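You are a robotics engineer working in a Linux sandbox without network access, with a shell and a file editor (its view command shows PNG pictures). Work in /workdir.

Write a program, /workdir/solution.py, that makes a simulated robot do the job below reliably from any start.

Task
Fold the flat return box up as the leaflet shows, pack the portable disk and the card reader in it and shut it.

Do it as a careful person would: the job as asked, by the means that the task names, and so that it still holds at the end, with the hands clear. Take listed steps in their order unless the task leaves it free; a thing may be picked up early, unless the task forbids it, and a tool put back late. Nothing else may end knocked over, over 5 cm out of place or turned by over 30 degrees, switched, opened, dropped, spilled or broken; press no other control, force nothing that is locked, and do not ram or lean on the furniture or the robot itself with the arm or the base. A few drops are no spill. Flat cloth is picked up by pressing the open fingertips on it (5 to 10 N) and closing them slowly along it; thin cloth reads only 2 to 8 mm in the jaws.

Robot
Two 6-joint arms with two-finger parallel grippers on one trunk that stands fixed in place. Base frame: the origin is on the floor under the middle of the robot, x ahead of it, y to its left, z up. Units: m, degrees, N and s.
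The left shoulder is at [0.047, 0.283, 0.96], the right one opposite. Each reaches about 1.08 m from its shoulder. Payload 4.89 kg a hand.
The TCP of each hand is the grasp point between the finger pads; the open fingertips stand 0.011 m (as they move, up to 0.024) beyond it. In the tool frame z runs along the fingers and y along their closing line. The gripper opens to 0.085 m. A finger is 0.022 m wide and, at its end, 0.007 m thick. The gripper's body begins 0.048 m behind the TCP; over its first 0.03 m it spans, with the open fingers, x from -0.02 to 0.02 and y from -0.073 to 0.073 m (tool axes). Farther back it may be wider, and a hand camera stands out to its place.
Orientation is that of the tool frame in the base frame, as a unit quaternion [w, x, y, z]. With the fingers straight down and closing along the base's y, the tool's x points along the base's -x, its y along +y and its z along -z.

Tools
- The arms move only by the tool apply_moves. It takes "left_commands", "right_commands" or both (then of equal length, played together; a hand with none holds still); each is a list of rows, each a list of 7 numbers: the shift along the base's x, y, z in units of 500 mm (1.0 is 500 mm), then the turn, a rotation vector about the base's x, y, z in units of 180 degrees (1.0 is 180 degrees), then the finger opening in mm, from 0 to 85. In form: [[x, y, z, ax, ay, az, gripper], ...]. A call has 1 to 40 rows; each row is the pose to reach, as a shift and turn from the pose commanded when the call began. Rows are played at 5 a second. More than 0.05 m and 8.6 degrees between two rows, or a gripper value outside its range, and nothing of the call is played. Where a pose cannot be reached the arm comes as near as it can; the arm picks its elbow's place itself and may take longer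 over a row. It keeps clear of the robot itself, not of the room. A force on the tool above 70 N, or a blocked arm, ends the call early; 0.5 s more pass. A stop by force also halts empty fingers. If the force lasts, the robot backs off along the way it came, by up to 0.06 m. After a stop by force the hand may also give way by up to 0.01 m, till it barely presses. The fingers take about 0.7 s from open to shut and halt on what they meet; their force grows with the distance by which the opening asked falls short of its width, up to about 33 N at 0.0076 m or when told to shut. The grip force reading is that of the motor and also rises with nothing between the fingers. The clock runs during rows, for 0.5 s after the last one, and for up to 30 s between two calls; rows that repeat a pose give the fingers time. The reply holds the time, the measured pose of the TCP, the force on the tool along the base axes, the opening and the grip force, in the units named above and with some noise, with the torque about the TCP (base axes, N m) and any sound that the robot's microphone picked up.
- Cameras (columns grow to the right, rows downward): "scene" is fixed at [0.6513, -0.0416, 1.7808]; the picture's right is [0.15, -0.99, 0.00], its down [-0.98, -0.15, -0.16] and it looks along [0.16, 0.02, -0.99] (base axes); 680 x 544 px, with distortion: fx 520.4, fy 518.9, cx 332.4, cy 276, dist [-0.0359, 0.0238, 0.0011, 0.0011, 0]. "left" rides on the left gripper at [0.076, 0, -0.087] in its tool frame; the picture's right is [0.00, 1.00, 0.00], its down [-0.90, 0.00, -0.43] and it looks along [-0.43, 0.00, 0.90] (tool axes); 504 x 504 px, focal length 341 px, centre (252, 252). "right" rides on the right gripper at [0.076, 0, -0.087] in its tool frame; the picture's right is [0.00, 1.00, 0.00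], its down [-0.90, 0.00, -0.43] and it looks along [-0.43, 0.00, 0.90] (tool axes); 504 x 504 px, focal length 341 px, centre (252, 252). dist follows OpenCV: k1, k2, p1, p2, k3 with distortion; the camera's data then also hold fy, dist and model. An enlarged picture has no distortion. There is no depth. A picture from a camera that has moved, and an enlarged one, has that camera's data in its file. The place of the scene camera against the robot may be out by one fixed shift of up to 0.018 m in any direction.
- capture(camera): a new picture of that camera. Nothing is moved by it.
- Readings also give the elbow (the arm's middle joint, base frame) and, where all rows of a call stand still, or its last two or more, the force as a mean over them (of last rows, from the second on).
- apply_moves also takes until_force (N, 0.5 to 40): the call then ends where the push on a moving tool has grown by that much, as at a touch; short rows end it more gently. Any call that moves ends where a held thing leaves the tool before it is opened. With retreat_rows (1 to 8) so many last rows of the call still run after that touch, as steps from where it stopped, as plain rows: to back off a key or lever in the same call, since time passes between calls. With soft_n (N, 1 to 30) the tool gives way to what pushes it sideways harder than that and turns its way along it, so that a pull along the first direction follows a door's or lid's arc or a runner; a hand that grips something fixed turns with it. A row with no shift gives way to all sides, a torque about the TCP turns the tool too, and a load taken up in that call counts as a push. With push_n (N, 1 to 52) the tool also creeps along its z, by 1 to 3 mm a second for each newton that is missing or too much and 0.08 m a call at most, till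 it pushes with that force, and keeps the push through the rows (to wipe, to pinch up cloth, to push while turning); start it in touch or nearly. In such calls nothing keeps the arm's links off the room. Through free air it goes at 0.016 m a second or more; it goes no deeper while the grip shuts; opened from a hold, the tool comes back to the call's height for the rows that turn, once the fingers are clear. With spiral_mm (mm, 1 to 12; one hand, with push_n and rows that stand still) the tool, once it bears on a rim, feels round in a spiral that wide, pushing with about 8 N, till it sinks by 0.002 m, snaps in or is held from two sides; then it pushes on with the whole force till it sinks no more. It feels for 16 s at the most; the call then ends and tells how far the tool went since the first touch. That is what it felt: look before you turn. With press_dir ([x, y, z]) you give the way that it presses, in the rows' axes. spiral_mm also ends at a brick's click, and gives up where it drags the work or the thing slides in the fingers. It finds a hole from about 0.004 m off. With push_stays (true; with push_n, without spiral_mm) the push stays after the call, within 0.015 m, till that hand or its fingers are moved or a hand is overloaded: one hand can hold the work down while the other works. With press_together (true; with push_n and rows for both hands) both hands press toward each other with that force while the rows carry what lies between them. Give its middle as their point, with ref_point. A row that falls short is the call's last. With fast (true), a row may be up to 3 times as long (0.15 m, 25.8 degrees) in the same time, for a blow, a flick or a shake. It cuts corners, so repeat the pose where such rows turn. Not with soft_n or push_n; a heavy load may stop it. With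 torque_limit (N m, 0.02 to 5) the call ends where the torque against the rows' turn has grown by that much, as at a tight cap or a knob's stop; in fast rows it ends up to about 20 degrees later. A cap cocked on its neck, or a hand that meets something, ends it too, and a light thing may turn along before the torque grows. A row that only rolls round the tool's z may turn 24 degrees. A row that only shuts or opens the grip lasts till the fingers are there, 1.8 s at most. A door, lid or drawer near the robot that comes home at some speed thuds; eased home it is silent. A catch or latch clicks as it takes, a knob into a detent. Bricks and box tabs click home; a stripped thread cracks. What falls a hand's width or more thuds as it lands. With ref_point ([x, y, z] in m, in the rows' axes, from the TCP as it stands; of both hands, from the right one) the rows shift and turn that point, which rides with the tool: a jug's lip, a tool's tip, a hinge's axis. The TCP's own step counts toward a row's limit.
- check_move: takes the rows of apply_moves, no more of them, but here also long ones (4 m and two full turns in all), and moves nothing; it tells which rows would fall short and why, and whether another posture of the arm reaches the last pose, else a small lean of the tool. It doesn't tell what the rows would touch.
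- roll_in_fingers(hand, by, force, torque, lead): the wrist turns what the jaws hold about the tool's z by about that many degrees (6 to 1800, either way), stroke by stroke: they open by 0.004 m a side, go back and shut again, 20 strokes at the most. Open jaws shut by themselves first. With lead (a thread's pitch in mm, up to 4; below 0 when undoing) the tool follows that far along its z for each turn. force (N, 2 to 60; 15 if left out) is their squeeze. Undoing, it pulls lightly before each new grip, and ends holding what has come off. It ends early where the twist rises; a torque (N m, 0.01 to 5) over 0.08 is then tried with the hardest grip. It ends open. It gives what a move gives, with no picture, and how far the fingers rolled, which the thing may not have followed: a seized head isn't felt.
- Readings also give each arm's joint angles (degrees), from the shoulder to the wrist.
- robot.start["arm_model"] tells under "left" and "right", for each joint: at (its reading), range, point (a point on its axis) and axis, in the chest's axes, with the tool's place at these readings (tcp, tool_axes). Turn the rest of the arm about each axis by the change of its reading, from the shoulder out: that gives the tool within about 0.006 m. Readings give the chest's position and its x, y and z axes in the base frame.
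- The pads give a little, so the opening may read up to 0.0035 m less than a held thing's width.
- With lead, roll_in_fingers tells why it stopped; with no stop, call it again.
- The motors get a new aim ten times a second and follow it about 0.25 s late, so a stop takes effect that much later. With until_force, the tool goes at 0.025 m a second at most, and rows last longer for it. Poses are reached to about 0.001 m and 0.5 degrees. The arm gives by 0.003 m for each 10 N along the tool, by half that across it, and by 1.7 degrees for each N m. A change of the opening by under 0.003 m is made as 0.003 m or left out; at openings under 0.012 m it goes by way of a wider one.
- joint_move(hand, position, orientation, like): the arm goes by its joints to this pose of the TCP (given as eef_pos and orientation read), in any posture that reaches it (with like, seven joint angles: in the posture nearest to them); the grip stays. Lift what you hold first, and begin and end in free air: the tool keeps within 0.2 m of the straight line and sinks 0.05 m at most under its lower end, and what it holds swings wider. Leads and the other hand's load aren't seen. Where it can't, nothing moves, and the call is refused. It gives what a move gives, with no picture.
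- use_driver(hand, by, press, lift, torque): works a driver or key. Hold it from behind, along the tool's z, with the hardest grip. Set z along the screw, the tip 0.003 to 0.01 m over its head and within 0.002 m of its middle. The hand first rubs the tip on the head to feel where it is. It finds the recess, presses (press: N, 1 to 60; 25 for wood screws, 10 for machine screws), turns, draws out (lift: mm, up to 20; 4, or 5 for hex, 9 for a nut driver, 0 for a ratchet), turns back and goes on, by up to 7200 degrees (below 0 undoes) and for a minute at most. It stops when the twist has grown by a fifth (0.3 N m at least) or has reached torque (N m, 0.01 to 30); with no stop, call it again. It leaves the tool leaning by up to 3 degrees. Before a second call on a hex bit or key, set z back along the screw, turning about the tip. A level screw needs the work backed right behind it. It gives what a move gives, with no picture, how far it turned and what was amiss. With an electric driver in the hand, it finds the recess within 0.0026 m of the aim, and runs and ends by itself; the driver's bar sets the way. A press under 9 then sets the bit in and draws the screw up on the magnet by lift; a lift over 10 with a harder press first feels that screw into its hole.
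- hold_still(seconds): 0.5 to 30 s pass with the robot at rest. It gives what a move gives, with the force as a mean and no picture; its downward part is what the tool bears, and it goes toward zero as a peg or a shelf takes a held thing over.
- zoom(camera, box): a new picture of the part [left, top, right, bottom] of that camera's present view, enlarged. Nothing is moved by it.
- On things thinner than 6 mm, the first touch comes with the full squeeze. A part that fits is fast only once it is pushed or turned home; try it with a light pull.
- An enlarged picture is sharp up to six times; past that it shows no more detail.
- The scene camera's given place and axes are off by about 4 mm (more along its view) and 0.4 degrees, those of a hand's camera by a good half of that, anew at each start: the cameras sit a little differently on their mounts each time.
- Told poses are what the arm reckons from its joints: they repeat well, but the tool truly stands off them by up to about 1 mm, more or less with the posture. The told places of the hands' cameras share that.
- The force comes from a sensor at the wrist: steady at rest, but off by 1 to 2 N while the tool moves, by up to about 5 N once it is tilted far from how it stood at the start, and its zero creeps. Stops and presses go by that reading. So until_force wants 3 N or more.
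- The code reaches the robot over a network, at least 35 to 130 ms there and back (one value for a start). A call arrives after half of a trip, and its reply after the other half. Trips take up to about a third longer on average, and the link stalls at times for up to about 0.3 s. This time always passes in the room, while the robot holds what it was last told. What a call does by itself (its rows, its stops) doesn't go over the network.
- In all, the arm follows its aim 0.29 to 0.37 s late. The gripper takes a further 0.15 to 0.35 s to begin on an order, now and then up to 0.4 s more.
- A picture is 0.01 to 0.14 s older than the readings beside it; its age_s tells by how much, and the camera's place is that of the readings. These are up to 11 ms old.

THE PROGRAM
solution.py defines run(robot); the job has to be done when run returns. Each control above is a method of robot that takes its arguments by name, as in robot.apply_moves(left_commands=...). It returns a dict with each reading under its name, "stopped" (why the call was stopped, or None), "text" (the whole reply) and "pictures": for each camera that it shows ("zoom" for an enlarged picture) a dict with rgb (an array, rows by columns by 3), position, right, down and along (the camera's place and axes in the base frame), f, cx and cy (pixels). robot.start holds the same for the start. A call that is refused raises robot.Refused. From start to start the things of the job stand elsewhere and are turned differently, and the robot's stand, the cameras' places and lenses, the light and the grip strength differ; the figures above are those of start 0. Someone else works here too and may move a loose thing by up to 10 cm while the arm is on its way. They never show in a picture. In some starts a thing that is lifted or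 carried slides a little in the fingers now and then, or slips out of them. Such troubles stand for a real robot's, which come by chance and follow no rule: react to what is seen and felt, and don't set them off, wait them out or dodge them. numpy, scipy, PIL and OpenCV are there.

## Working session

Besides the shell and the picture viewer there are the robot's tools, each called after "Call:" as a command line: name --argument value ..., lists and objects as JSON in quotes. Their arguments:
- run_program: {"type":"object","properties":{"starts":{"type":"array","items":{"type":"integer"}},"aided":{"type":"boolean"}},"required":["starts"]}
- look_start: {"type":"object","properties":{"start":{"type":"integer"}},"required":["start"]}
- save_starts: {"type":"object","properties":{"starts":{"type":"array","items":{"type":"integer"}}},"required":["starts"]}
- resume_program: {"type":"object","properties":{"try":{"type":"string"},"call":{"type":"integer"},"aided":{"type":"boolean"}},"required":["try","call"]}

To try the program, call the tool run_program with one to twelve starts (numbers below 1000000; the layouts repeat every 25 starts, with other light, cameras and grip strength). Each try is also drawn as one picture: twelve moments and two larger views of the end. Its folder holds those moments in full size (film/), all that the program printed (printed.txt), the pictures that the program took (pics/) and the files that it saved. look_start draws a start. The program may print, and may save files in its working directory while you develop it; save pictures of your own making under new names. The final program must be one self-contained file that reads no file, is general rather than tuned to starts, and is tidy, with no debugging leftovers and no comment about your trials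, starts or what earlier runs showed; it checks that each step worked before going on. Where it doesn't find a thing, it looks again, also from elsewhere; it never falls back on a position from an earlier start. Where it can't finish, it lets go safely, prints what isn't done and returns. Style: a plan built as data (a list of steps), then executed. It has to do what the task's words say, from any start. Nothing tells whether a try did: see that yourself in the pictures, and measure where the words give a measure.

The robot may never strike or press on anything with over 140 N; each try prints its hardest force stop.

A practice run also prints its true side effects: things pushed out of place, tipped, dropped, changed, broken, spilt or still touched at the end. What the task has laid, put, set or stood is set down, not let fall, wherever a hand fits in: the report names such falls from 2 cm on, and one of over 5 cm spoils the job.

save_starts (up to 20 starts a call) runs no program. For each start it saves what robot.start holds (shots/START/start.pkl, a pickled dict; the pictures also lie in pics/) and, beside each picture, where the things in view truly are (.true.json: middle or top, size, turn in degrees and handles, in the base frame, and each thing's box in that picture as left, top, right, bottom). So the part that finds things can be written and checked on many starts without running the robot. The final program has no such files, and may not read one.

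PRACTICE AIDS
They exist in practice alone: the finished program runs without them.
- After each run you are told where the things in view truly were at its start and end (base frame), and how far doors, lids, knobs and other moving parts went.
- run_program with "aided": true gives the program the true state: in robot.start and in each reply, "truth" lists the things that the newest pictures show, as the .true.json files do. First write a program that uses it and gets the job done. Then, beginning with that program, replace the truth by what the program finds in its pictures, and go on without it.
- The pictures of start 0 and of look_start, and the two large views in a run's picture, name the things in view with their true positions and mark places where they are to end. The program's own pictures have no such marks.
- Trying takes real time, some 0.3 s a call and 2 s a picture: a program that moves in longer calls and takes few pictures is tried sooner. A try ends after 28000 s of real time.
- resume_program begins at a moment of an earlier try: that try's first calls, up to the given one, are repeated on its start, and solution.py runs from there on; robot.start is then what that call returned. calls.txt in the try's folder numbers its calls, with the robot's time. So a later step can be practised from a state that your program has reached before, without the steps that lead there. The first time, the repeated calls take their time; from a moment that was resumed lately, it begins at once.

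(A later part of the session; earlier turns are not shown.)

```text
truly, parts that move: flat return box left lid wing turns from 90 (shut) to 0 (open) degrees: 0 at the start, 0 to 166.2 on the way, 88 at the end; flat return box left back ear turns from 90 (shut) to 0 (open) degrees: 0 at the start, -78.9 to 90.1 on the way, 89.8 at the end; flat return box left side turns from 90 (shut) to 0 (open) degrees: 0 at the start, 0 to 161.7 on the way, 89.6 at the end; flat return box lid turns from 90 (shut) to 0 (open) degrees: 0 at the start, -0.2 to 91.1 on the way, 91.1 at the end; flat return box back wall turns from 90 (shut) to 0 (open) degrees: -0 at the start, -1.1 to 90.5 on the way, 90.3 at the end; flat return box left front ear turns from 90 (shut) to 0 (open) degrees: -0 at the start, -78.9 to 90.2 on the way, 89.6 at the end; flat return box lid flap turns from 90 (shut) to 0 (open) degrees: 0 at the start, 0 to 129.5 on the way, 89.1 at the end; flat return box inner wall turns from 90 (shut) to 0 (open) degrees: -0 at the start, -0.3 to 125.1 on the way, 91.8 at the end
Done.

start 8013: the program ran to its end; ended at 747 s after 290 calls; force stops 0; side effects: none; picture: runs/085_start8013/film.png
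truly, at the start (base frame, m): flat return box middle [0.764, 0.148, 0.741], turned -1.0 degrees; portable disk middle [0.914, -0.212, 0.748], turned 140.0 degrees; flat return box inside top [0.764, 0.149, 0.743], turned -1.0 degrees; card reader middle [0.721, -0.103, 0.748], turned -17.0 degrees; flat return box left lid wing middle [0.66, 0.354, 0.741], turned to 0.0 degrees (shut 90.0, open 0.0); flat return box lid middle [0.767, 0.349, 0.741], turned to 0.0 degrees (shut 90.0, open 0.0); flat return box lid flap middle [0.769, 0.442, 0.741], turned to 0.0 degrees (shut 90.0, open 0.0); flat return box left back ear middle [0.648, 0.252, 0.741], turned to 0.0 degrees (shut 90.0, open 0.0); flat return box back wall middle [0.766, 0.251, 0.741], turned to -0.0 degrees (shut 90.0, open 0.0); flat return box right lid wing middle [0.875, 0.351, 0.741], turned to 0.0 degrees (shut 90.0, open 0.0); flat return box inner wall middle [0.762, -0.015, 0.741], turned to -0.0 degrees (shut 90.0, open 0.0); flat return box right back ear middle [0.884, 0.249, 0.741], turned to 0.0 degrees (shut 90.0, open 0.0); flat return box wall top middle [0.762, 0.015, 0.741], turned to -0.0 degrees (shut 90.0, open 0.0); flat return box left side middle [0.646, 0.15, 0.741], turned to 0.0 degrees (shut 90.0, open 0.0); flat return box left front ear middle [0.645, 0.047, 0.741], turned to -0.0 degrees (shut 90.0, open 0.0); flat return box front wall middle [0.763, 0.044, 0.741], turned to -0.0 degrees (shut 90.0, open 0.0)
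truly, at the end (base frame, m): flat return box middle [0.743, 0.125, 0.741], turned 0.0 degrees; portable disk middle [0.789, 0.13, 0.751], turned 96.0 degrees; flat return box inside top [0.743, 0.126, 0.743], turned 0.0 degrees; card reader middle [0.716, 0.124, 0.751], turned -90.0 degrees; laser pickup middle [0.678, 0.75, 0.745], turned -80.0 degrees; flat return box left back ear middle [0.681, 0.198, 0.768], turned to 89.7 degrees (shut 90.0, open 0.0); flat return box left front ear middle [0.681, 0.051, 0.768], turned to 89.6 degrees (shut 90.0, open 0.0); spindle platter middle [0.778, 0.73, 0.745], turned -90.0 degrees; flat return box wall top middle [0.744, 0.051, 0.795], turned to 87.9 degrees (shut 90.0, open 0.0); flat return box back wall middle [0.743, 0.201, 0.768], turned to 90.2 degrees (shut 90.0, open 0.0); flat return box front wall middle [0.744, 0.048, 0.768], turned to 89.5 degrees (shut 90.0, open 0.0); flat return box inner wall middle [0.744, 0.055, 0.769], turned to 91.4 degrees (shut 90.0, open 0.0); flat return box lid flap middle [0.744, 0.058, 0.769], turned to 89.2 degrees (shut 90.0, open 0.0); flat return box left lid wing middle [0.656, 0.126, 0.773], turned to 88.1 degrees (shut 90.0, open 0.0); flat return box left side middle [0.652, 0.124, 0.768], turned to 89.8 degrees (shut 90.0, open 0.0); flat return box right back ear middle [0.806, 0.198, 0.768], turned to 89.7 degrees (shut 90.0, open 0.0)
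truly, parts that move: flat return box left lid wing turns from 90 (shut) to 0 (open) degrees: 0 at the start, 0 to 166.9 on the way, 88.1 at the end; flat return box lid turns from 90 (shut) to 0 (open) degrees: 0 at the start, -0.2 to 91 on the way, 91 at the end; flat return box lid flap turns from 90 (shut) to 0 (open) degrees: 0 at the start, 0 to 128.5 on the way, 89.2 at the end; flat return box left back ear turns from 90 (shut) to 0 (open) degrees: 0 at the start, -78.9 to 90.1 on the way, 89.7 at the end; flat return box back wall turns from 90 (shut) to 0 (open) degrees: -0 at the start, -1 to 90.5 on the way, 90.2 at the end; flat return box right lid wing turns from 90 (shut) to 0 (open) degrees: 0 at the start, 0 to 167.4 on the way, 88 at the end; flat return box inner wall turns from 90 (shut) to 0 (open) degrees: -0 at the start, -0.3 to 125.6 on the way, 91.4 at the end; flat return box right back ear turns from 90 (shut) to 0 (open) degrees: 0 at the start, -78.3 to 90.1 on the way, 89.7 at the end
Could not pack the portable disk: stopped in row 11 (right hand): the held thing left the tool; the commanded pose is now the measured one.
Done.

start 8015: the program ran to its end; ended at 723 s after 275 calls; force stops 0; side effects: none; picture: runs/085_start8015/film.png
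truly, at the start (base frame, m): flat return box middle [0.75, 0.15, 0.741], turned -6.0 degrees; portable disk middle [0.728, -0.127, 0.748], turned -137.0 degrees; flat return box inside top [0.75, 0.152, 0.743], turned -6.0 degrees; card reader middle [0.963, -0.145, 0.748], turned -138.0 degrees; flat return box left side middle [0.632, 0.163, 0.741], turned to 0.0 degrees (shut 90.0, open 0.0); flat return box left back ear middle [0.643, 0.265, 0.741], turned to 0.0 degrees (shut 90.0, open 0.0); flat return box left front ear middle [0.622, 0.061, 0.741], turned to -0.0 degrees (shut 90.0, open 0.0); flat return box back wall middle [0.761, 0.253, 0.741], turned to -0.0 degrees (shut 90.0, open 0.0); flat return box inner wall middle [0.733, -0.011, 0.741], turned to -0.0 degrees (shut 90.0, open 0.0); flat return box left lid wing middle [0.664, 0.365, 0.741], turned to 0.0 degrees (shut 90.0, open 0.0); flat return box wall top middle [0.736, 0.018, 0.741], turned to -0.0 degrees (shut 90.0, open 0.0); flat return box front wall middle [0.739, 0.048, 0.741], turned to -0.0 degrees (shut 90.0, open 0.0); flat return box lid middle [0.771, 0.351, 0.741], turned to 0.0 degrees (shut 90.0, open 0.0); flat return box right side middle [0.868, 0.138, 0.741], turned to 0.0 degrees (shut 90.0, open 0.0); flat return box right back ear middle [0.878, 0.24, 0.741], turned to 0.0 degrees (shut 90.0, open 0.0); flat return box lid flap middle [0.78, 0.444, 0.741], turned to 0.0 degrees (shut 90.0, open 0.0)
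truly, at the end (base frame, m): flat return box middle [0.741, 0.125, 0.741], turned 0.0 degrees; portable disk middle [0.79, 0.128, 0.751], turned 93.0 degrees; flat return box inside top [0.741, 0.127, 0.743], turned 0.0 degrees; card reader middle [0.718, 0.126, 0.751], turned -90.0 degrees; flat return box left back ear middle [0.678, 0.198, 0.768], turned to 89.9 degrees (shut 90.0, open 0.0); flat return box left front ear middle [0.679, 0.051, 0.768], turned to 89.6 degrees (shut 90.0, open 0.0); spindle platter middle [0.778, 0.73, 0.745], turned -90.0 degrees; flat return box wall top middle [0.741, 0.052, 0.795], turned to 88.2 degrees (shut 90.0, open 0.0); flat return box back wall middle [0.74, 0.202, 0.768], turned to 90.4 degrees (shut 90.0, open 0.0); flat return box front wall middle [0.741, 0.048, 0.768], turned to 89.5 degrees (shut 90.0, open 0.0); flat return box inner wall middle [0.741, 0.055, 0.769], turned to 91.0 degrees (shut 90.0, open 0.0); flat return box lid flap middle [0.741, 0.059, 0.768], turned to 88.7 degrees (shut 90.0, open 0.0); flat return box left lid wing middle [0.653, 0.127, 0.772], turned to 88.0 degrees (shut 90.0, open 0.0); flat return box left side middle [0.649, 0.125, 0.768], turned to 89.4 degrees (shut 90.0, open 0.0); flat return box right back ear middle [0.803, 0.199, 0.768], turned to 89.9 degrees (shut 90.0, open 0.0)
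truly, parts that move: flat return box left side turns from 90 (shut) to 0 (open) degrees: 0 at the start, 0 to 161.6 on the way, 89.4 at the end; flat return box left back ear turns from 90 (shut) to 0 (open) degrees: 0 at the start, -78.8 to 90.1 on the way, 89.9 at the end; flat return box left front ear turns from 90 (shut) to 0 (open) degrees: -0 at the start, -78.9 to 90.1 on the way, 89.6 at the end; flat return box back wall turns from 90 (shut) to 0 (open) degrees: -0 at the start, -1.2 to 90.5 on the way, 90.4 at the end; flat return box inner wall turns from 90 (shut) to 0 (open) degrees: -0 at the start, -0.4 to 125.6 on the way, 91 at the end; flat return box left lid wing turns from 90 (shut) to 0 (open) degrees: 0 at the start, 0 to 165.4 on the way, 88 at the end; flat return box wall top turns from 90 (shut) to 0 (open) degrees: -0 at the start, -0 to 89.9 on the way, 88.2 at the end; flat return box front wall turns from 90 (shut) to 0 (open) degrees: -0 at the start, -0 to 90.5 on the way, 89.5 at the end
Done.

start 8017: the program ran to its end; ended at 726 s after 284 calls; force stops 0; side effects: none; picture: runs/085_start8017/film.png
truly, at the start (base frame, m): flat return box middle [0.792, 0.181, 0.741], turned 36.0 degrees; portable disk middle [0.799, -0.16, 0.748], turned -38.0 degrees; flat return box inside top [0.791, 0.182, 0.743], turned 36.0 degrees; card reader middle [0.961, -0.164, 0.748], turned 97.0 degrees; flat return box left back ear middle [0.636, 0.194, 0.741], turned to 0.0 degrees (shut 90.0, open 0.0); flat return box left lid wing middle [0.585, 0.282, 0.741], turned to 0.0 degrees (shut 90.0, open 0.0); flat return box left side middle [0.697, 0.111, 0.741], turned to 0.0 degrees (shut 90.0, open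 0.0); flat return box lid middle [0.673, 0.343, 0.741], turned to -0.0 degrees (shut 90.0, open 0.0); flat return box back wall middle [0.731, 0.264, 0.741], turned to -0.0 degrees (shut 90.0, open 0.0); flat return box lid flap middle [0.618, 0.419, 0.741], turned to 0.0 degrees (shut 90.0, open 0.0); flat return box left front ear middle [0.757, 0.028, 0.741], turned to -0.0 degrees (shut 90.0, open 0.0); flat return box right lid wing middle [0.758, 0.409, 0.741], turned to 0.0 degrees (shut 90.0, open 0.0); flat return box right back ear middle [0.827, 0.333, 0.741], turned to 0.0 degrees (shut 90.0, open 0.0); flat return box front wall middle [0.853, 0.097, 0.741], turned to -0.0 degrees (shut 90.0, open 0.0); flat return box right side middle [0.887, 0.25, 0.741], turned to -0.0 degrees (shut 90.0, open 0.0); flat return box wall top middle [0.871, 0.073, 0.741], turned to -0.0 degrees (shut 90.0, open 0.0)
truly, at the end (base frame, m): flat return box middle [0.77, 0.124, 0.741], turned 0.0 degrees; portable disk middle [0.816, 0.13, 0.751], turned -84.0 degrees; flat return box inside top [0.77, 0.126, 0.743], turned 0.0 degrees; card reader middle [0.745, 0.126, 0.751], turned 90.0 degrees; flat return box left back ear middle [0.707, 0.197, 0.768], turned to 89.6 degrees (shut 90.0, open 0.0); flat return box left front ear middle [0.708, 0.05, 0.768], turned to 89.6 degrees (shut 90.0, open 0.0); flat return box wall top middle [0.77, 0.05, 0.795], turned to 87.2 degrees (shut 90.0, open 0.0); flat return box back wall middle [0.769, 0.201, 0.768], turned to 89.5 degrees (shut 90.0, open 0.0); spindle platter middle [0.828, 0.73, 0.745], turned -90.0 degrees; flat return box front wall middle [0.77, 0.047, 0.768], turned to 89.5 degrees (shut 90.0, open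 0.0); flat return box inner wall middle [0.77, 0.054, 0.769], turned to 92.0 degrees (shut 90.0, open 0.0); flat return box lid flap middle [0.77, 0.058, 0.768], turned to 87.9 degrees (shut 90.0, open 0.0)
truly, parts that move: flat return box left back ear turns from 90 (shut) to 0 (open) degrees: 0 at the start, -78.8 to 90.1 on the way, 89.6 at the end; flat return box left lid wing turns from 90 (shut) to 0 (open) degrees: 0 at the start, 0 to 165.6 on the way, 88 at the end; flat return box left side turns from 90 (shut) to 0 (open) degrees: 0 at the start, 0 to 161.4 on the way, 89.4 at the end; flat return box lid turns from 90 (shut) to 0 (open) degrees: -0 at the start, -0.2 to 92.2 on the way, 92.2 at the end; flat return box back wall turns from 90 (shut) to 0 (open) degrees: -0 at the start, -0.8 to 90.5 on the way, 89.5 at the end; flat return box lid flap turns from 90 (shut) to 0 (open) degrees: 0 at the start, 0 to 128.9 on the way, 87.9 at the end; flat return box left front ear turns from 90 (shut) to 0 (open) degrees: -0 at the start, -78.9 to 90.5 on the way, 89.6 at the end; flat return box right lid wing turns from 90 (shut) to 0 (open) degrees: 0 at the start, 0 to 167.8 on the way, 88 at the end
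Done.

start 8018: the program ran to its end; ended at 714 s after 279 calls; force stops 0; side effects: none; picture: runs/085_start8018/film.png
truly, at the start (base frame, m): flat return box middle [0.763, 0.172, 0.741], turned -25.0 degrees; portable disk middle [1.008, -0.06, 0.748], turned -59.0 degrees; flat return box inside top [0.764, 0.174, 0.743], turned -25.0 degrees; card reader middle [0.785, -0.098, 0.748], turned -70.0 degrees; flat return box left side middle [0.657, 0.223, 0.741], turned to -0.0 degrees (shut 90.0, open 0.0); flat return box left back ear middle [0.701, 0.315, 0.741], turned to 0.0 degrees (shut 90.0, open 0.0); flat return box left front ear middle [0.613, 0.13, 0.741], turned to -0.0 degrees (shut 90.0, open 0.0); flat return box left lid wing middle [0.754, 0.403, 0.741], turned to 0.0 degrees (shut 90.0, open 0.0); flat return box back wall middle [0.808, 0.266, 0.741], turned to -0.0 degrees (shut 90.0, open 0.0); flat return box front wall middle [0.719, 0.079, 0.741], turned to -0.0 degrees (shut 90.0, open 0.0); flat return box wall top middle [0.707, 0.052, 0.741], turned to -0.0 degrees (shut 90.0, open 0.0); flat return box lid middle [0.849, 0.354, 0.741], turned to 0.0 degrees (shut 90.0, open 0.0); flat return box inner wall middle [0.694, 0.025, 0.741], turned to -0.0 degrees (shut 90.0, open 0.0); flat return box right side middle [0.87, 0.122, 0.741], turned to -0.0 degrees (shut 90.0, open 0.0); flat return box right back ear middle [0.914, 0.215, 0.741], turned to 0.0 degrees (shut 90.0, open 0.0); flat return box lid flap middle [0.889, 0.439, 0.741], turned to 0.0 degrees (shut 90.0, open 0.0)
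truly, at the end (base frame, m): flat return box middle [0.743, 0.125, 0.741], turned 0.0 degrees; portable disk middle [0.791, 0.128, 0.751], turned 96.0 degrees; flat return box inside top [0.743, 0.127, 0.743], turned 0.0 degrees; card reader middle [0.719, 0.128, 0.751], turned -90.0 degrees; flat return box left back ear middle [0.681, 0.198, 0.768], turned to 89.8 degrees (shut 90.0, open 0.0); flat return box left front ear middle [0.681, 0.052, 0.768], turned to 89.6 degrees (shut 90.0, open 0.0); spindle platter middle [0.778, 0.73, 0.745], turned -90.0 degrees; flat return box wall top middle [0.743, 0.051, 0.795], turned to 87.5 degrees (shut 90.0, open 0.0); flat return box back wall middle [0.743, 0.202, 0.768], turned to 90.2 degrees (shut 90.0, open 0.0); flat return box front wall middle [0.743, 0.048, 0.768], turned to 89.5 degrees (shut 90.0, open 0.0); flat return box inner wall middle [0.743, 0.055, 0.769], turned to 91.8 degrees (shut 90.0, open 0.0); flat return box lid flap middle [0.743, 0.059, 0.77], turned to 89.5 degrees (shut 90.0, open 0.0); flat return box left lid wing middle [0.656, 0.127, 0.773], turned to 88.0 degrees (shut 90.0, open 0.0); flat return box left side middle [0.652, 0.125, 0.768], turned to 89.7 degrees (shut 90.0, open 0.0); flat return box right back ear middle [0.806, 0.198, 0.768], turned to 89.8 degrees (shut 90.0, open 0.0)
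truly, parts that move: flat return box left side turns from 90 (shut) to 0 (open) degrees: -0 at the start, -0 to 161.8 on the way, 89.7 at the end; flat return box left back ear turns from 90 (shut) to 0 (open) degrees: 0 at the start, -78.8 to 90.1 on the way, 89.8 at the end; flat return box left front ear turns from 90 (shut) to 0 (open) degrees: -0 at the start, -78.8 to 90.1 on the way, 89.6 at the end; flat return box left lid wing turns from 90 (shut) to 0 (open) degrees: 0 at the start, 0 to 165.9 on the way, 88 at the end; flat return box back wall turns from 90 (shut) to 0 (open) degrees: -0 at the start, -1.2 to 90.5 on the way, 90.2 at the end; flat return box front wall turns from 90 (shut) to 0 (open) degrees: -0 at the start, -0 to 90.5 on the way, 89.5 at the end; flat return box wall top turns from 90 (shut) to 0 (open) degrees: -0 at the start, -0 to 89.2 on the way, 87.5 at the end; flat return box lid turns from 90 (shut) to 0 (open) degrees: 0 at the start, -0.2 to 90.8 on the way, 90.8 at the end
Done.

start 8021: the program ran to its end; ended at 722 s after 286 calls; force stops 0; side effects: none; picture: runs/085_start8021/film.png
truly, at the start (base frame, m): flat return box middle [0.804, 0.178, 0.741], turned 1.0 degrees; portable disk middle [0.752, -0.11, 0.748], turned 17.0 degrees; flat return box inside top [0.804, 0.179, 0.743], turned 1.0 degrees; card reader middle [0.994, -0.121, 0.748], turned -47.0 degrees; flat return box left back ear middle [0.685, 0.279, 0.741], turned to 0.0 degrees (shut 90.0, open 0.0); flat return box left lid wing middle [0.694, 0.381, 0.741], turned to 0.0 degrees (shut 90.0, open 0.0); flat return box left side middle [0.686, 0.176, 0.741], turned to -0.0 degrees (shut 90.0, open 0.0);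 flat return box back wall middle [0.803, 0.281, 0.741], turned to -0.0 degrees (shut 90.0, open 0.0); flat return box lid middle [0.802, 0.379, 0.741], turned to 0.0 degrees (shut 90.0, open 0.0); flat return box left front ear middle [0.687, 0.074, 0.741], turned to -0.0 degrees (shut 90.0, open 0.0); flat return box lid flap middle [0.8, 0.472, 0.741], turned to 0.0 degrees (shut 90.0, open 0.0); flat return box front wall middle [0.805, 0.074, 0.741], turned to -0.0 degrees (shut 90.0, open 0.0); flat return box right back ear middle [0.921, 0.282, 0.741], turned to 0.0 degrees (shut 90.0, open 0.0); flat return box right lid wing middle [0.909, 0.384, 0.741], turned to 0.0 degrees (shut 90.0, open 0.0); flat return box wall top middle [0.806, 0.045, 0.741], turned to -0.0 degrees (shut 90.0, open 0.0); flat return box right side middle [0.922, 0.179, 0.741], turned to -0.0 degrees (shut 90.0, open 0.0)
truly, at the end (base frame, m): flat return box middle [0.744, 0.123, 0.741], turned -1.0 degrees; portable disk middle [0.792, 0.128, 0.751], turned 96.0 degrees; flat return box inside top [0.744, 0.125, 0.743], turned -1.0 degrees; card reader middle [0.72, 0.125, 0.751], turned 90.0 degrees; flat return box left back ear middle [0.683, 0.197, 0.768], turned to 89.6 degrees (shut 90.0, open 0.0); flat return box left front ear middle [0.681, 0.05, 0.768], turned to 89.6 degrees (shut 90.0, open 0.0); flat return box wall top middle [0.744, 0.05, 0.795], turned to 87.6 degrees (shut 90.0, open 0.0); flat return box back wall middle [0.745, 0.2, 0.768], turned to 89.0 degrees (shut 90.0, open 0.0); flat return box front wall middle [0.744, 0.046, 0.768], turned to 89.5 degrees (shut 90.0, open 0.0); flat return box inner wall middle [0.744, 0.054, 0.769], turned to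 91.6 degrees (shut 90.0, open 0.0); flat return box lid flap middle [0.744, 0.057, 0.769], turned to 87.6 degrees (shut 90.0, open 0.0); flat return box left lid wing middle [0.657, 0.127, 0.772], turned to 88.0 degrees (shut 90.0, open 0.0); flat return box left side middle [0.653, 0.124, 0.768], turned to 89.7 degrees (shut 90.0, open 0.0)
truly, parts that move: flat return box left back ear turns from 90 (shut) to 0 (open) degrees: 0 at the start, -78.9 to 90.1 on the way, 89.6 at the end; flat return box left lid wing turns from 90 (shut) to 0 (open) degrees: 0 at the start, 0 to 166.5 on the way, 88 at the end; flat return box left side turns from 90 (shut) to 0 (open) degrees: -0 at the start, -0 to 161.8 on the way, 89.7 at the end; flat return box back wall turns from 90 (shut) to 0 (open) degrees: -0 at the start, -1.1 to 90.5 on the way, 89 at the end; flat return box lid turns from 90 (shut) to 0 (open) degrees: 0 at the start, -0.2 to 92.4 on the way, 92.4 at the end; flat return box left front ear turns from 90 (shut) to 0 (open) degrees: -0 at the start, -78.9 to 90.3 on the way, 89.6 at the end; flat return box lid flap turns from 90 (shut) to 0 (open) degrees: 0 at the start, 0 to 128 on the way, 87.6 at the end; flat return box front wall turns from 90 (shut) to 0 (open) degrees: -0 at the start, -0 to 90.5 on the way, 89.5 at the end
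Done.

start 8022: the program ran to its end; ended at 732 s after 286 calls; force stops 0; side effects: none; picture: runs/085_start8022/film.png
truly, at the start (base frame, m): flat return box middle [0.774, 0.243, 0.741], turned -14.0 degrees; portable disk middle [0.795, -0.149, 0.748], turned 13.0 degrees; flat return box inside top [0.774, 0.245, 0.743], turned -14.0 degrees; card reader middle [0.816, -0.012, 0.748], turned 162.0 degrees; flat return box left back ear middle [0.684, 0.371, 0.741], turned to 0.0 degrees (shut 90.0, open 0.0); flat return box left lid wing middle [0.718, 0.468, 0.741], turned to 0.0 degrees (shut 90.0, open 0.0); flat return box back wall middle [0.798, 0.344, 0.741], turned to -0.0 degrees (shut 90.0, open 0.0); flat return box lid middle [0.822, 0.439, 0.741], turned to 0.0 degrees (shut 90.0, open 0.0); flat return box left side middle [0.659, 0.271, 0.741], turned to -0.0 degrees (shut 90.0, open 0.0); flat return box lid flap middle [0.844, 0.53, 0.741], turned to 0.0 degrees (shut 90.0, open 0.0); flat return box right lid wing middle [0.927, 0.417, 0.741], turned to 0.0 degrees (shut 90.0, open 0.0); flat return box left front ear middle [0.635, 0.172, 0.741], turned to -0.0 degrees (shut 90.0, open 0.0); flat return box right back ear middle [0.913, 0.315, 0.741], turned to 0.0 degrees (shut 90.0, open 0.0); flat return box front wall middle [0.75, 0.143, 0.741], turned to -0.0 degrees (shut 90.0, open 0.0); flat return box right side middle [0.889, 0.216, 0.741], turned to -0.0 degrees (shut 90.0, open 0.0); flat return box inner wall middle [0.735, 0.086, 0.741], turned to 0.0 degrees (shut 90.0, open 0.0)
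truly, at the end (base frame, m): flat return box middle [0.768, 0.124, 0.741], turned 0.0 degrees; portable disk middle [0.815, 0.128, 0.751], turned -84.0 degrees; flat return box inside top [0.768, 0.126, 0.743], turned 0.0 degrees; card reader middle [0.744, 0.126, 0.751], turned 90.0 degrees; flat return box left back ear middle [0.705, 0.197, 0.768], turned to 89.8 degrees (shut 90.0, open 0.0); flat return box left front ear middle [0.705, 0.051, 0.768], turned to 89.6 degrees (shut 90.0, open 0.0); flat return box wall top middle [0.768, 0.051, 0.795], turned to 87.2 degrees (shut 90.0, open 0.0); flat return box back wall middle [0.768, 0.201, 0.768], turned to 90.2 degrees (shut 90.0, open 0.0); flat return box front wall middle [0.768, 0.047, 0.768], turned to 89.5 degrees (shut 90.0, open 0.0); flat return box inner wall middle [0.768, 0.054, 0.769], turned to 92.1 degrees (shut 90.0, open 0.0); flat return box lid flap middle [0.768, 0.058, 0.768], turned to 88.8 degrees (shut 90.0, open 0.0)
truly, parts that move: flat return box left back ear turns from 90 (shut) to 0 (open) degrees: 0 at the start, -78.8 to 90.1 on the way, 89.8 at the end; flat return box left lid wing turns from 90 (shut) to 0 (open) degrees: 0 at the start, 0 to 165.4 on the way, 88 at the end; flat return box back wall turns from 90 (shut) to 0 (open) degrees: -0 at the start, -1.1 to 90.5 on the way, 90.2 at the end; flat return box lid turns from 90 (shut) to 0 (open) degrees: 0 at the start, -0.2 to 91.5 on the way, 91.5 at the end; flat return box left side turns from 90 (shut) to 0 (open) degrees: -0 at the start, -0 to 161.7 on the way, 89.4 at the end; flat return box lid flap turns from 90 (shut) to 0 (open) degrees: 0 at the start, 0 to 131.5 on the way, 88.8 at the end; flat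 return box right lid wing turns from 90 (shut) to 0 (open) degrees: 0 at the start, 0 to 168.6 on the way, 88.3 at the end; flat return box left front ear turns from 90 (shut) to 0 (open) degrees: -0 at the start, -78.9 to 90.1 on the way, 89.6 at the end
Done.
```

```bash
cd /workdir && python3 - <<'EOF'
import glob
from PIL import Image
ds=sorted(glob.glob('runs/085_*'))
S=Image.new('RGB',(1280,768))
for i,d in enumerate(ds):
    im=Image.open(sorted(glob.glob(d+'/film/*'))[-1]).crop((120,60,520,380)).resize((320,256))
    S.paste(im,(i%4*320,i//4*256))
S.save('v/ends085.png')
EOF
cmp solution.py solution_083.py && echo same; grep -nE "open\(|import |print\(|truth|pickle|start [0-9]|TODO|debug|trial|earlier|sleep" solution.py; grep -n "#" solution.py | grep -v -- "-----" | cut -c1-130; cat runs/08[35]_*/printed.txt | sort | uniq -c
```

```text
same
6:from collections import namedtuple
7:from itertools import product
8:from operator import itemgetter
10:import cv2
11:import numpy as np
12:from scipy.spatial.transform import Rotation
796:                print(f'While backing off: {trouble}.')
976:        print(f'The {fold.part} fell back.')
1579:                print(f'Could not {step.name}: {trouble}.')
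1582:            print('Not done:', '; '.join(left.name for left in PLAN[done:]) + '.')
1585:    print('Done.')
69:CARD = 3.0   # thickness of the board
70:RIM = 56.0   # height of the walls
71:BEVEL = 2.5  # rounding of the items' edges
186:        # Tints are taken against the table's, which cancels the camera's colour cast.
201:        # Each of these passes through zero where a thing of that colour borders on the table.
252:    # The navy disk carries a white label, and an item may lie in the box as well as on the table.
334:    # Blur swells the outline of a thing that is brighter than the table, and shrinks a darker one.
342:    # Misses count in pixels, but from close by in steps of 0.8 mm.
398:TIP = 24.0  # from the TCP to the closed fingertips
400:# Corners of both shut pads and of one finger, from the tip and in the tool's axes.
596:                # Card that slides off the fingers ends a call too; the rest is then played.
649:# Which hand pins the box, where and how; and where the other hand looks from meanwhile.
854:        # The long end swings past the robot, where nothing stands, and keeps off the items.
894:# A crease springs back to about half of the angle that it is bent to, so panels are bent far over.
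896:# A point of a crease, the way out along the flat panel and the panel's width there.
898:# How a flat panel is creased: the finger's roll and load, how far it is bent, where it must stay.
922:    # There is nothing to touch where the panel overhangs the table.
1049:# The angles of the front wall, of the ridge and of the inner wall to the front wall; how far along
1050:# the inner wall the leading finger bears; the opening; the hand's tilt.  Opening and tilt are such
1051:# that the trailing finger backs the front wall from half way up.
1088:    # One hand presses on the ridge while the other squeezes the double wall until both tabs click.
1108:# The lid's angle, how far along it the upper finger bears, and the hand's tilt.  The lid ends a
1109:# little below level, since it springs back.
1183:    # The right hand takes the lid over, and the left one backs the box while the flap goes in.
1208:TRAY = vec(93, 79)         # half the tray's outer size
1210:LONG_TILT = 55.0           # the hand's lean for the longest reach
1211:SURE, LIKELY = 0.58, 0.48  # scores of the search for an item
1224:        # On the table its edges show as well, and they tell it from the leaflet.
      1 Could not pack the portable disk: stopped in row 11 (right hand): the held thing left the tool; the commanded pose is now the measured one.
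     24 Done.
```

View /workdir/v/ends085.png

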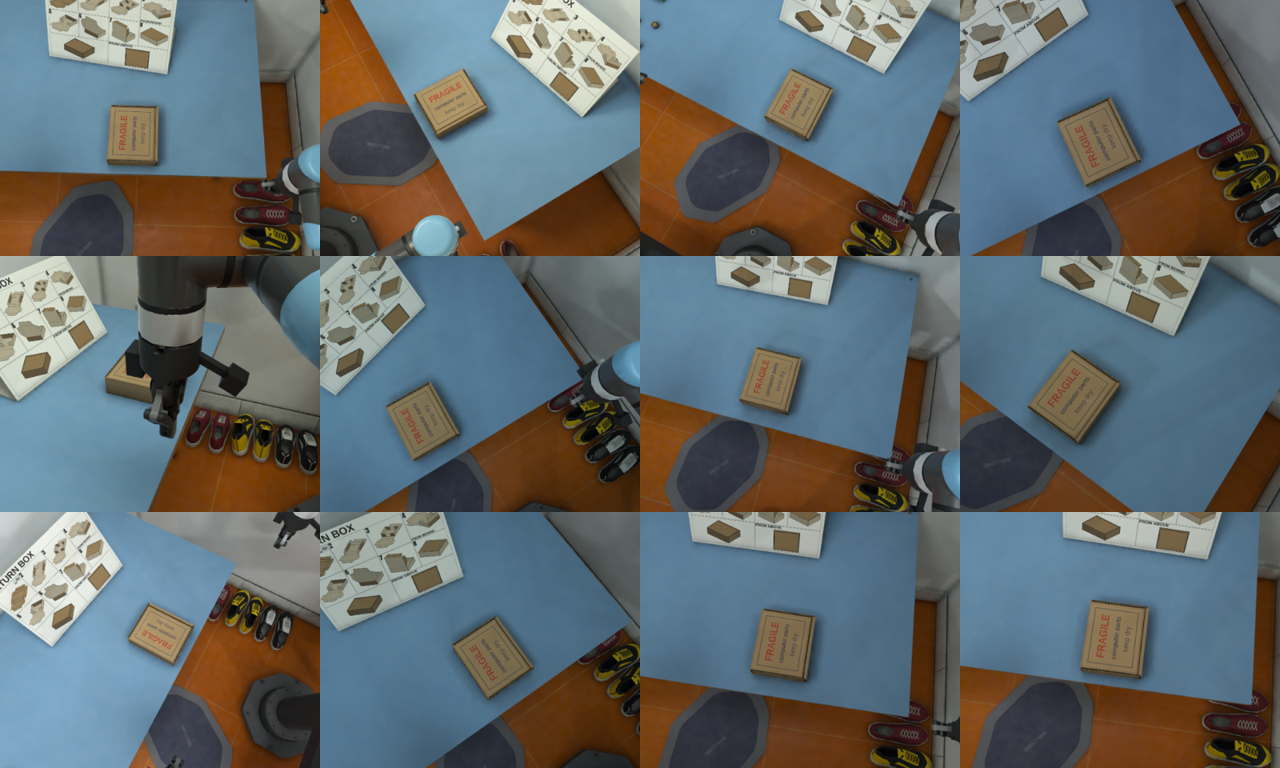

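View /workdir/runs/085_start8013/film.png

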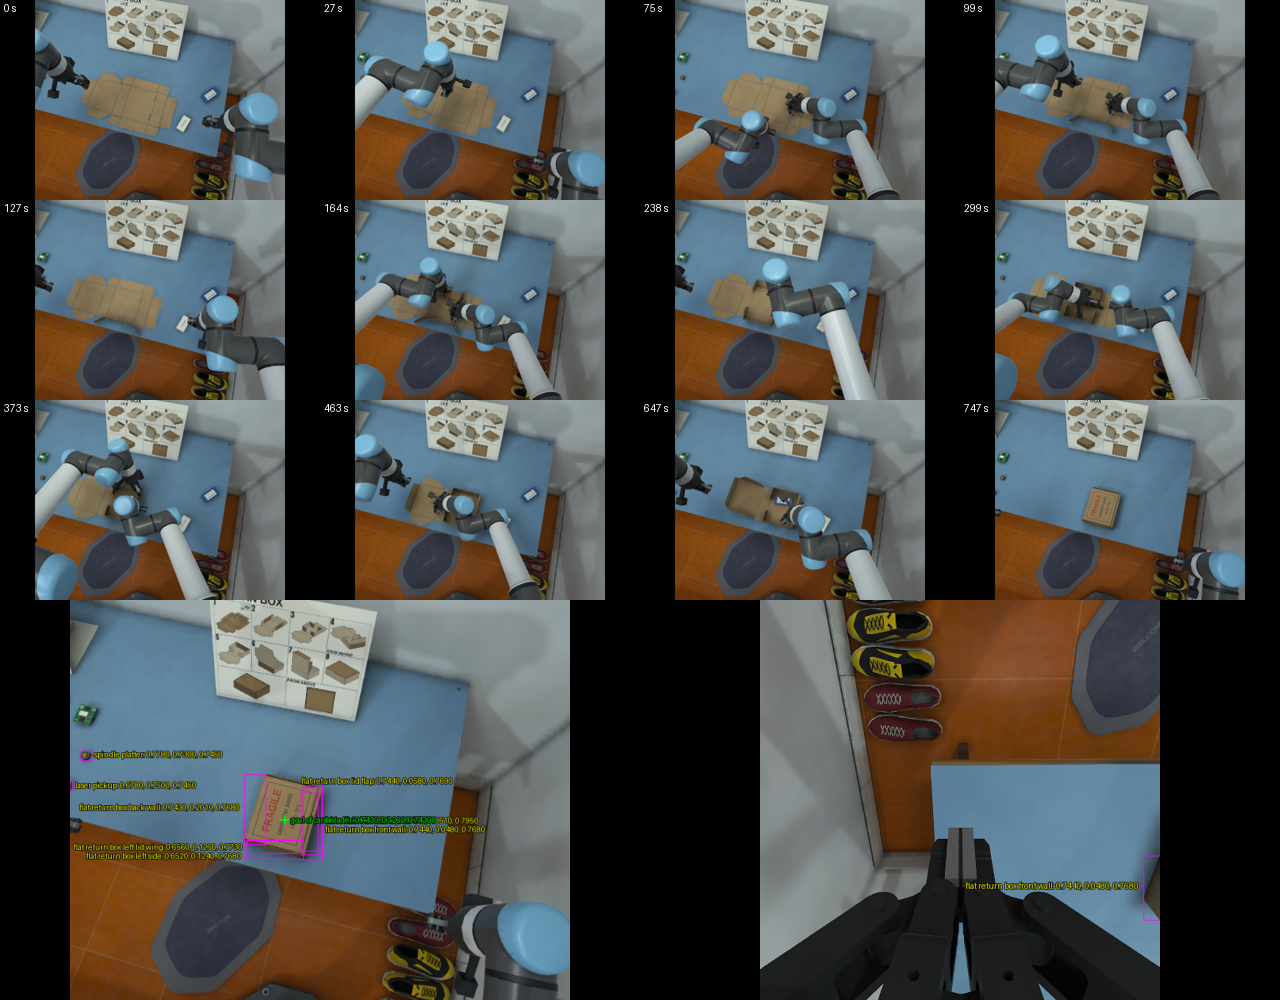

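```bash
cd /workdir && python3 - <<'EOF'
import glob
from PIL import Image, ImageDraw
fs=sorted(glob.glob('runs/085_start8013/pics/*right.png'))[-14:-2]
S=Image.new('RGB',(1280,640))
for i,f in enumerate(fs[:10]):
    im=Image.open(f).convert('RGB').resize((256,256)); ImageDraw.Draw(im).text((4,4),f[-13:-4],fill='red'); S.paste(im,(i%5*256,i//5*256))
S.crop((0,0,1280,512)).save('v/slip8013.png')
EOF
```

```text
(no output)
```

View /workdir/v/slip8013.png

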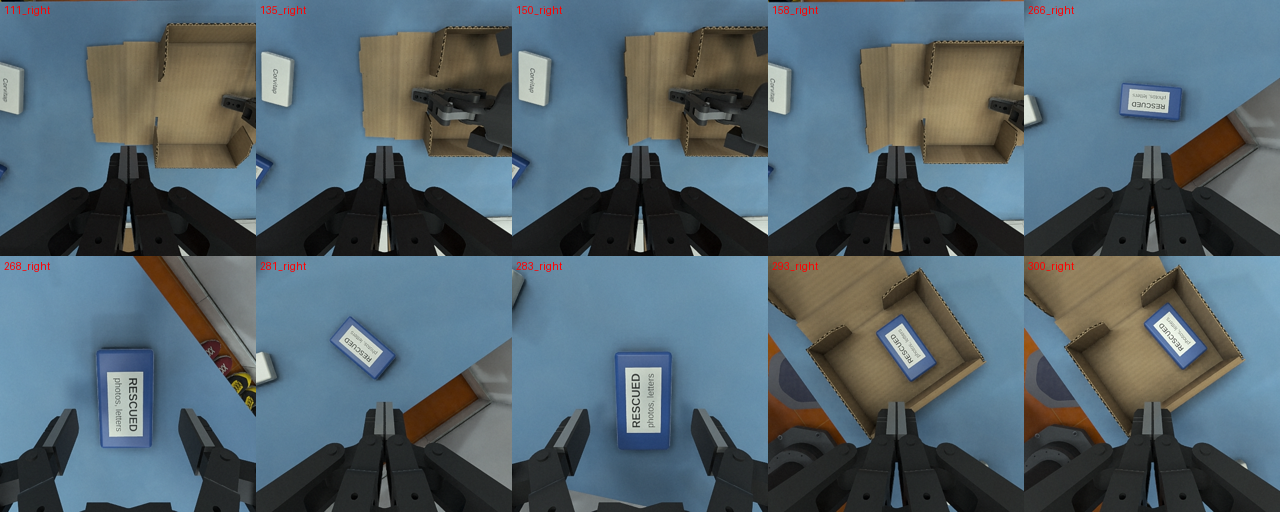

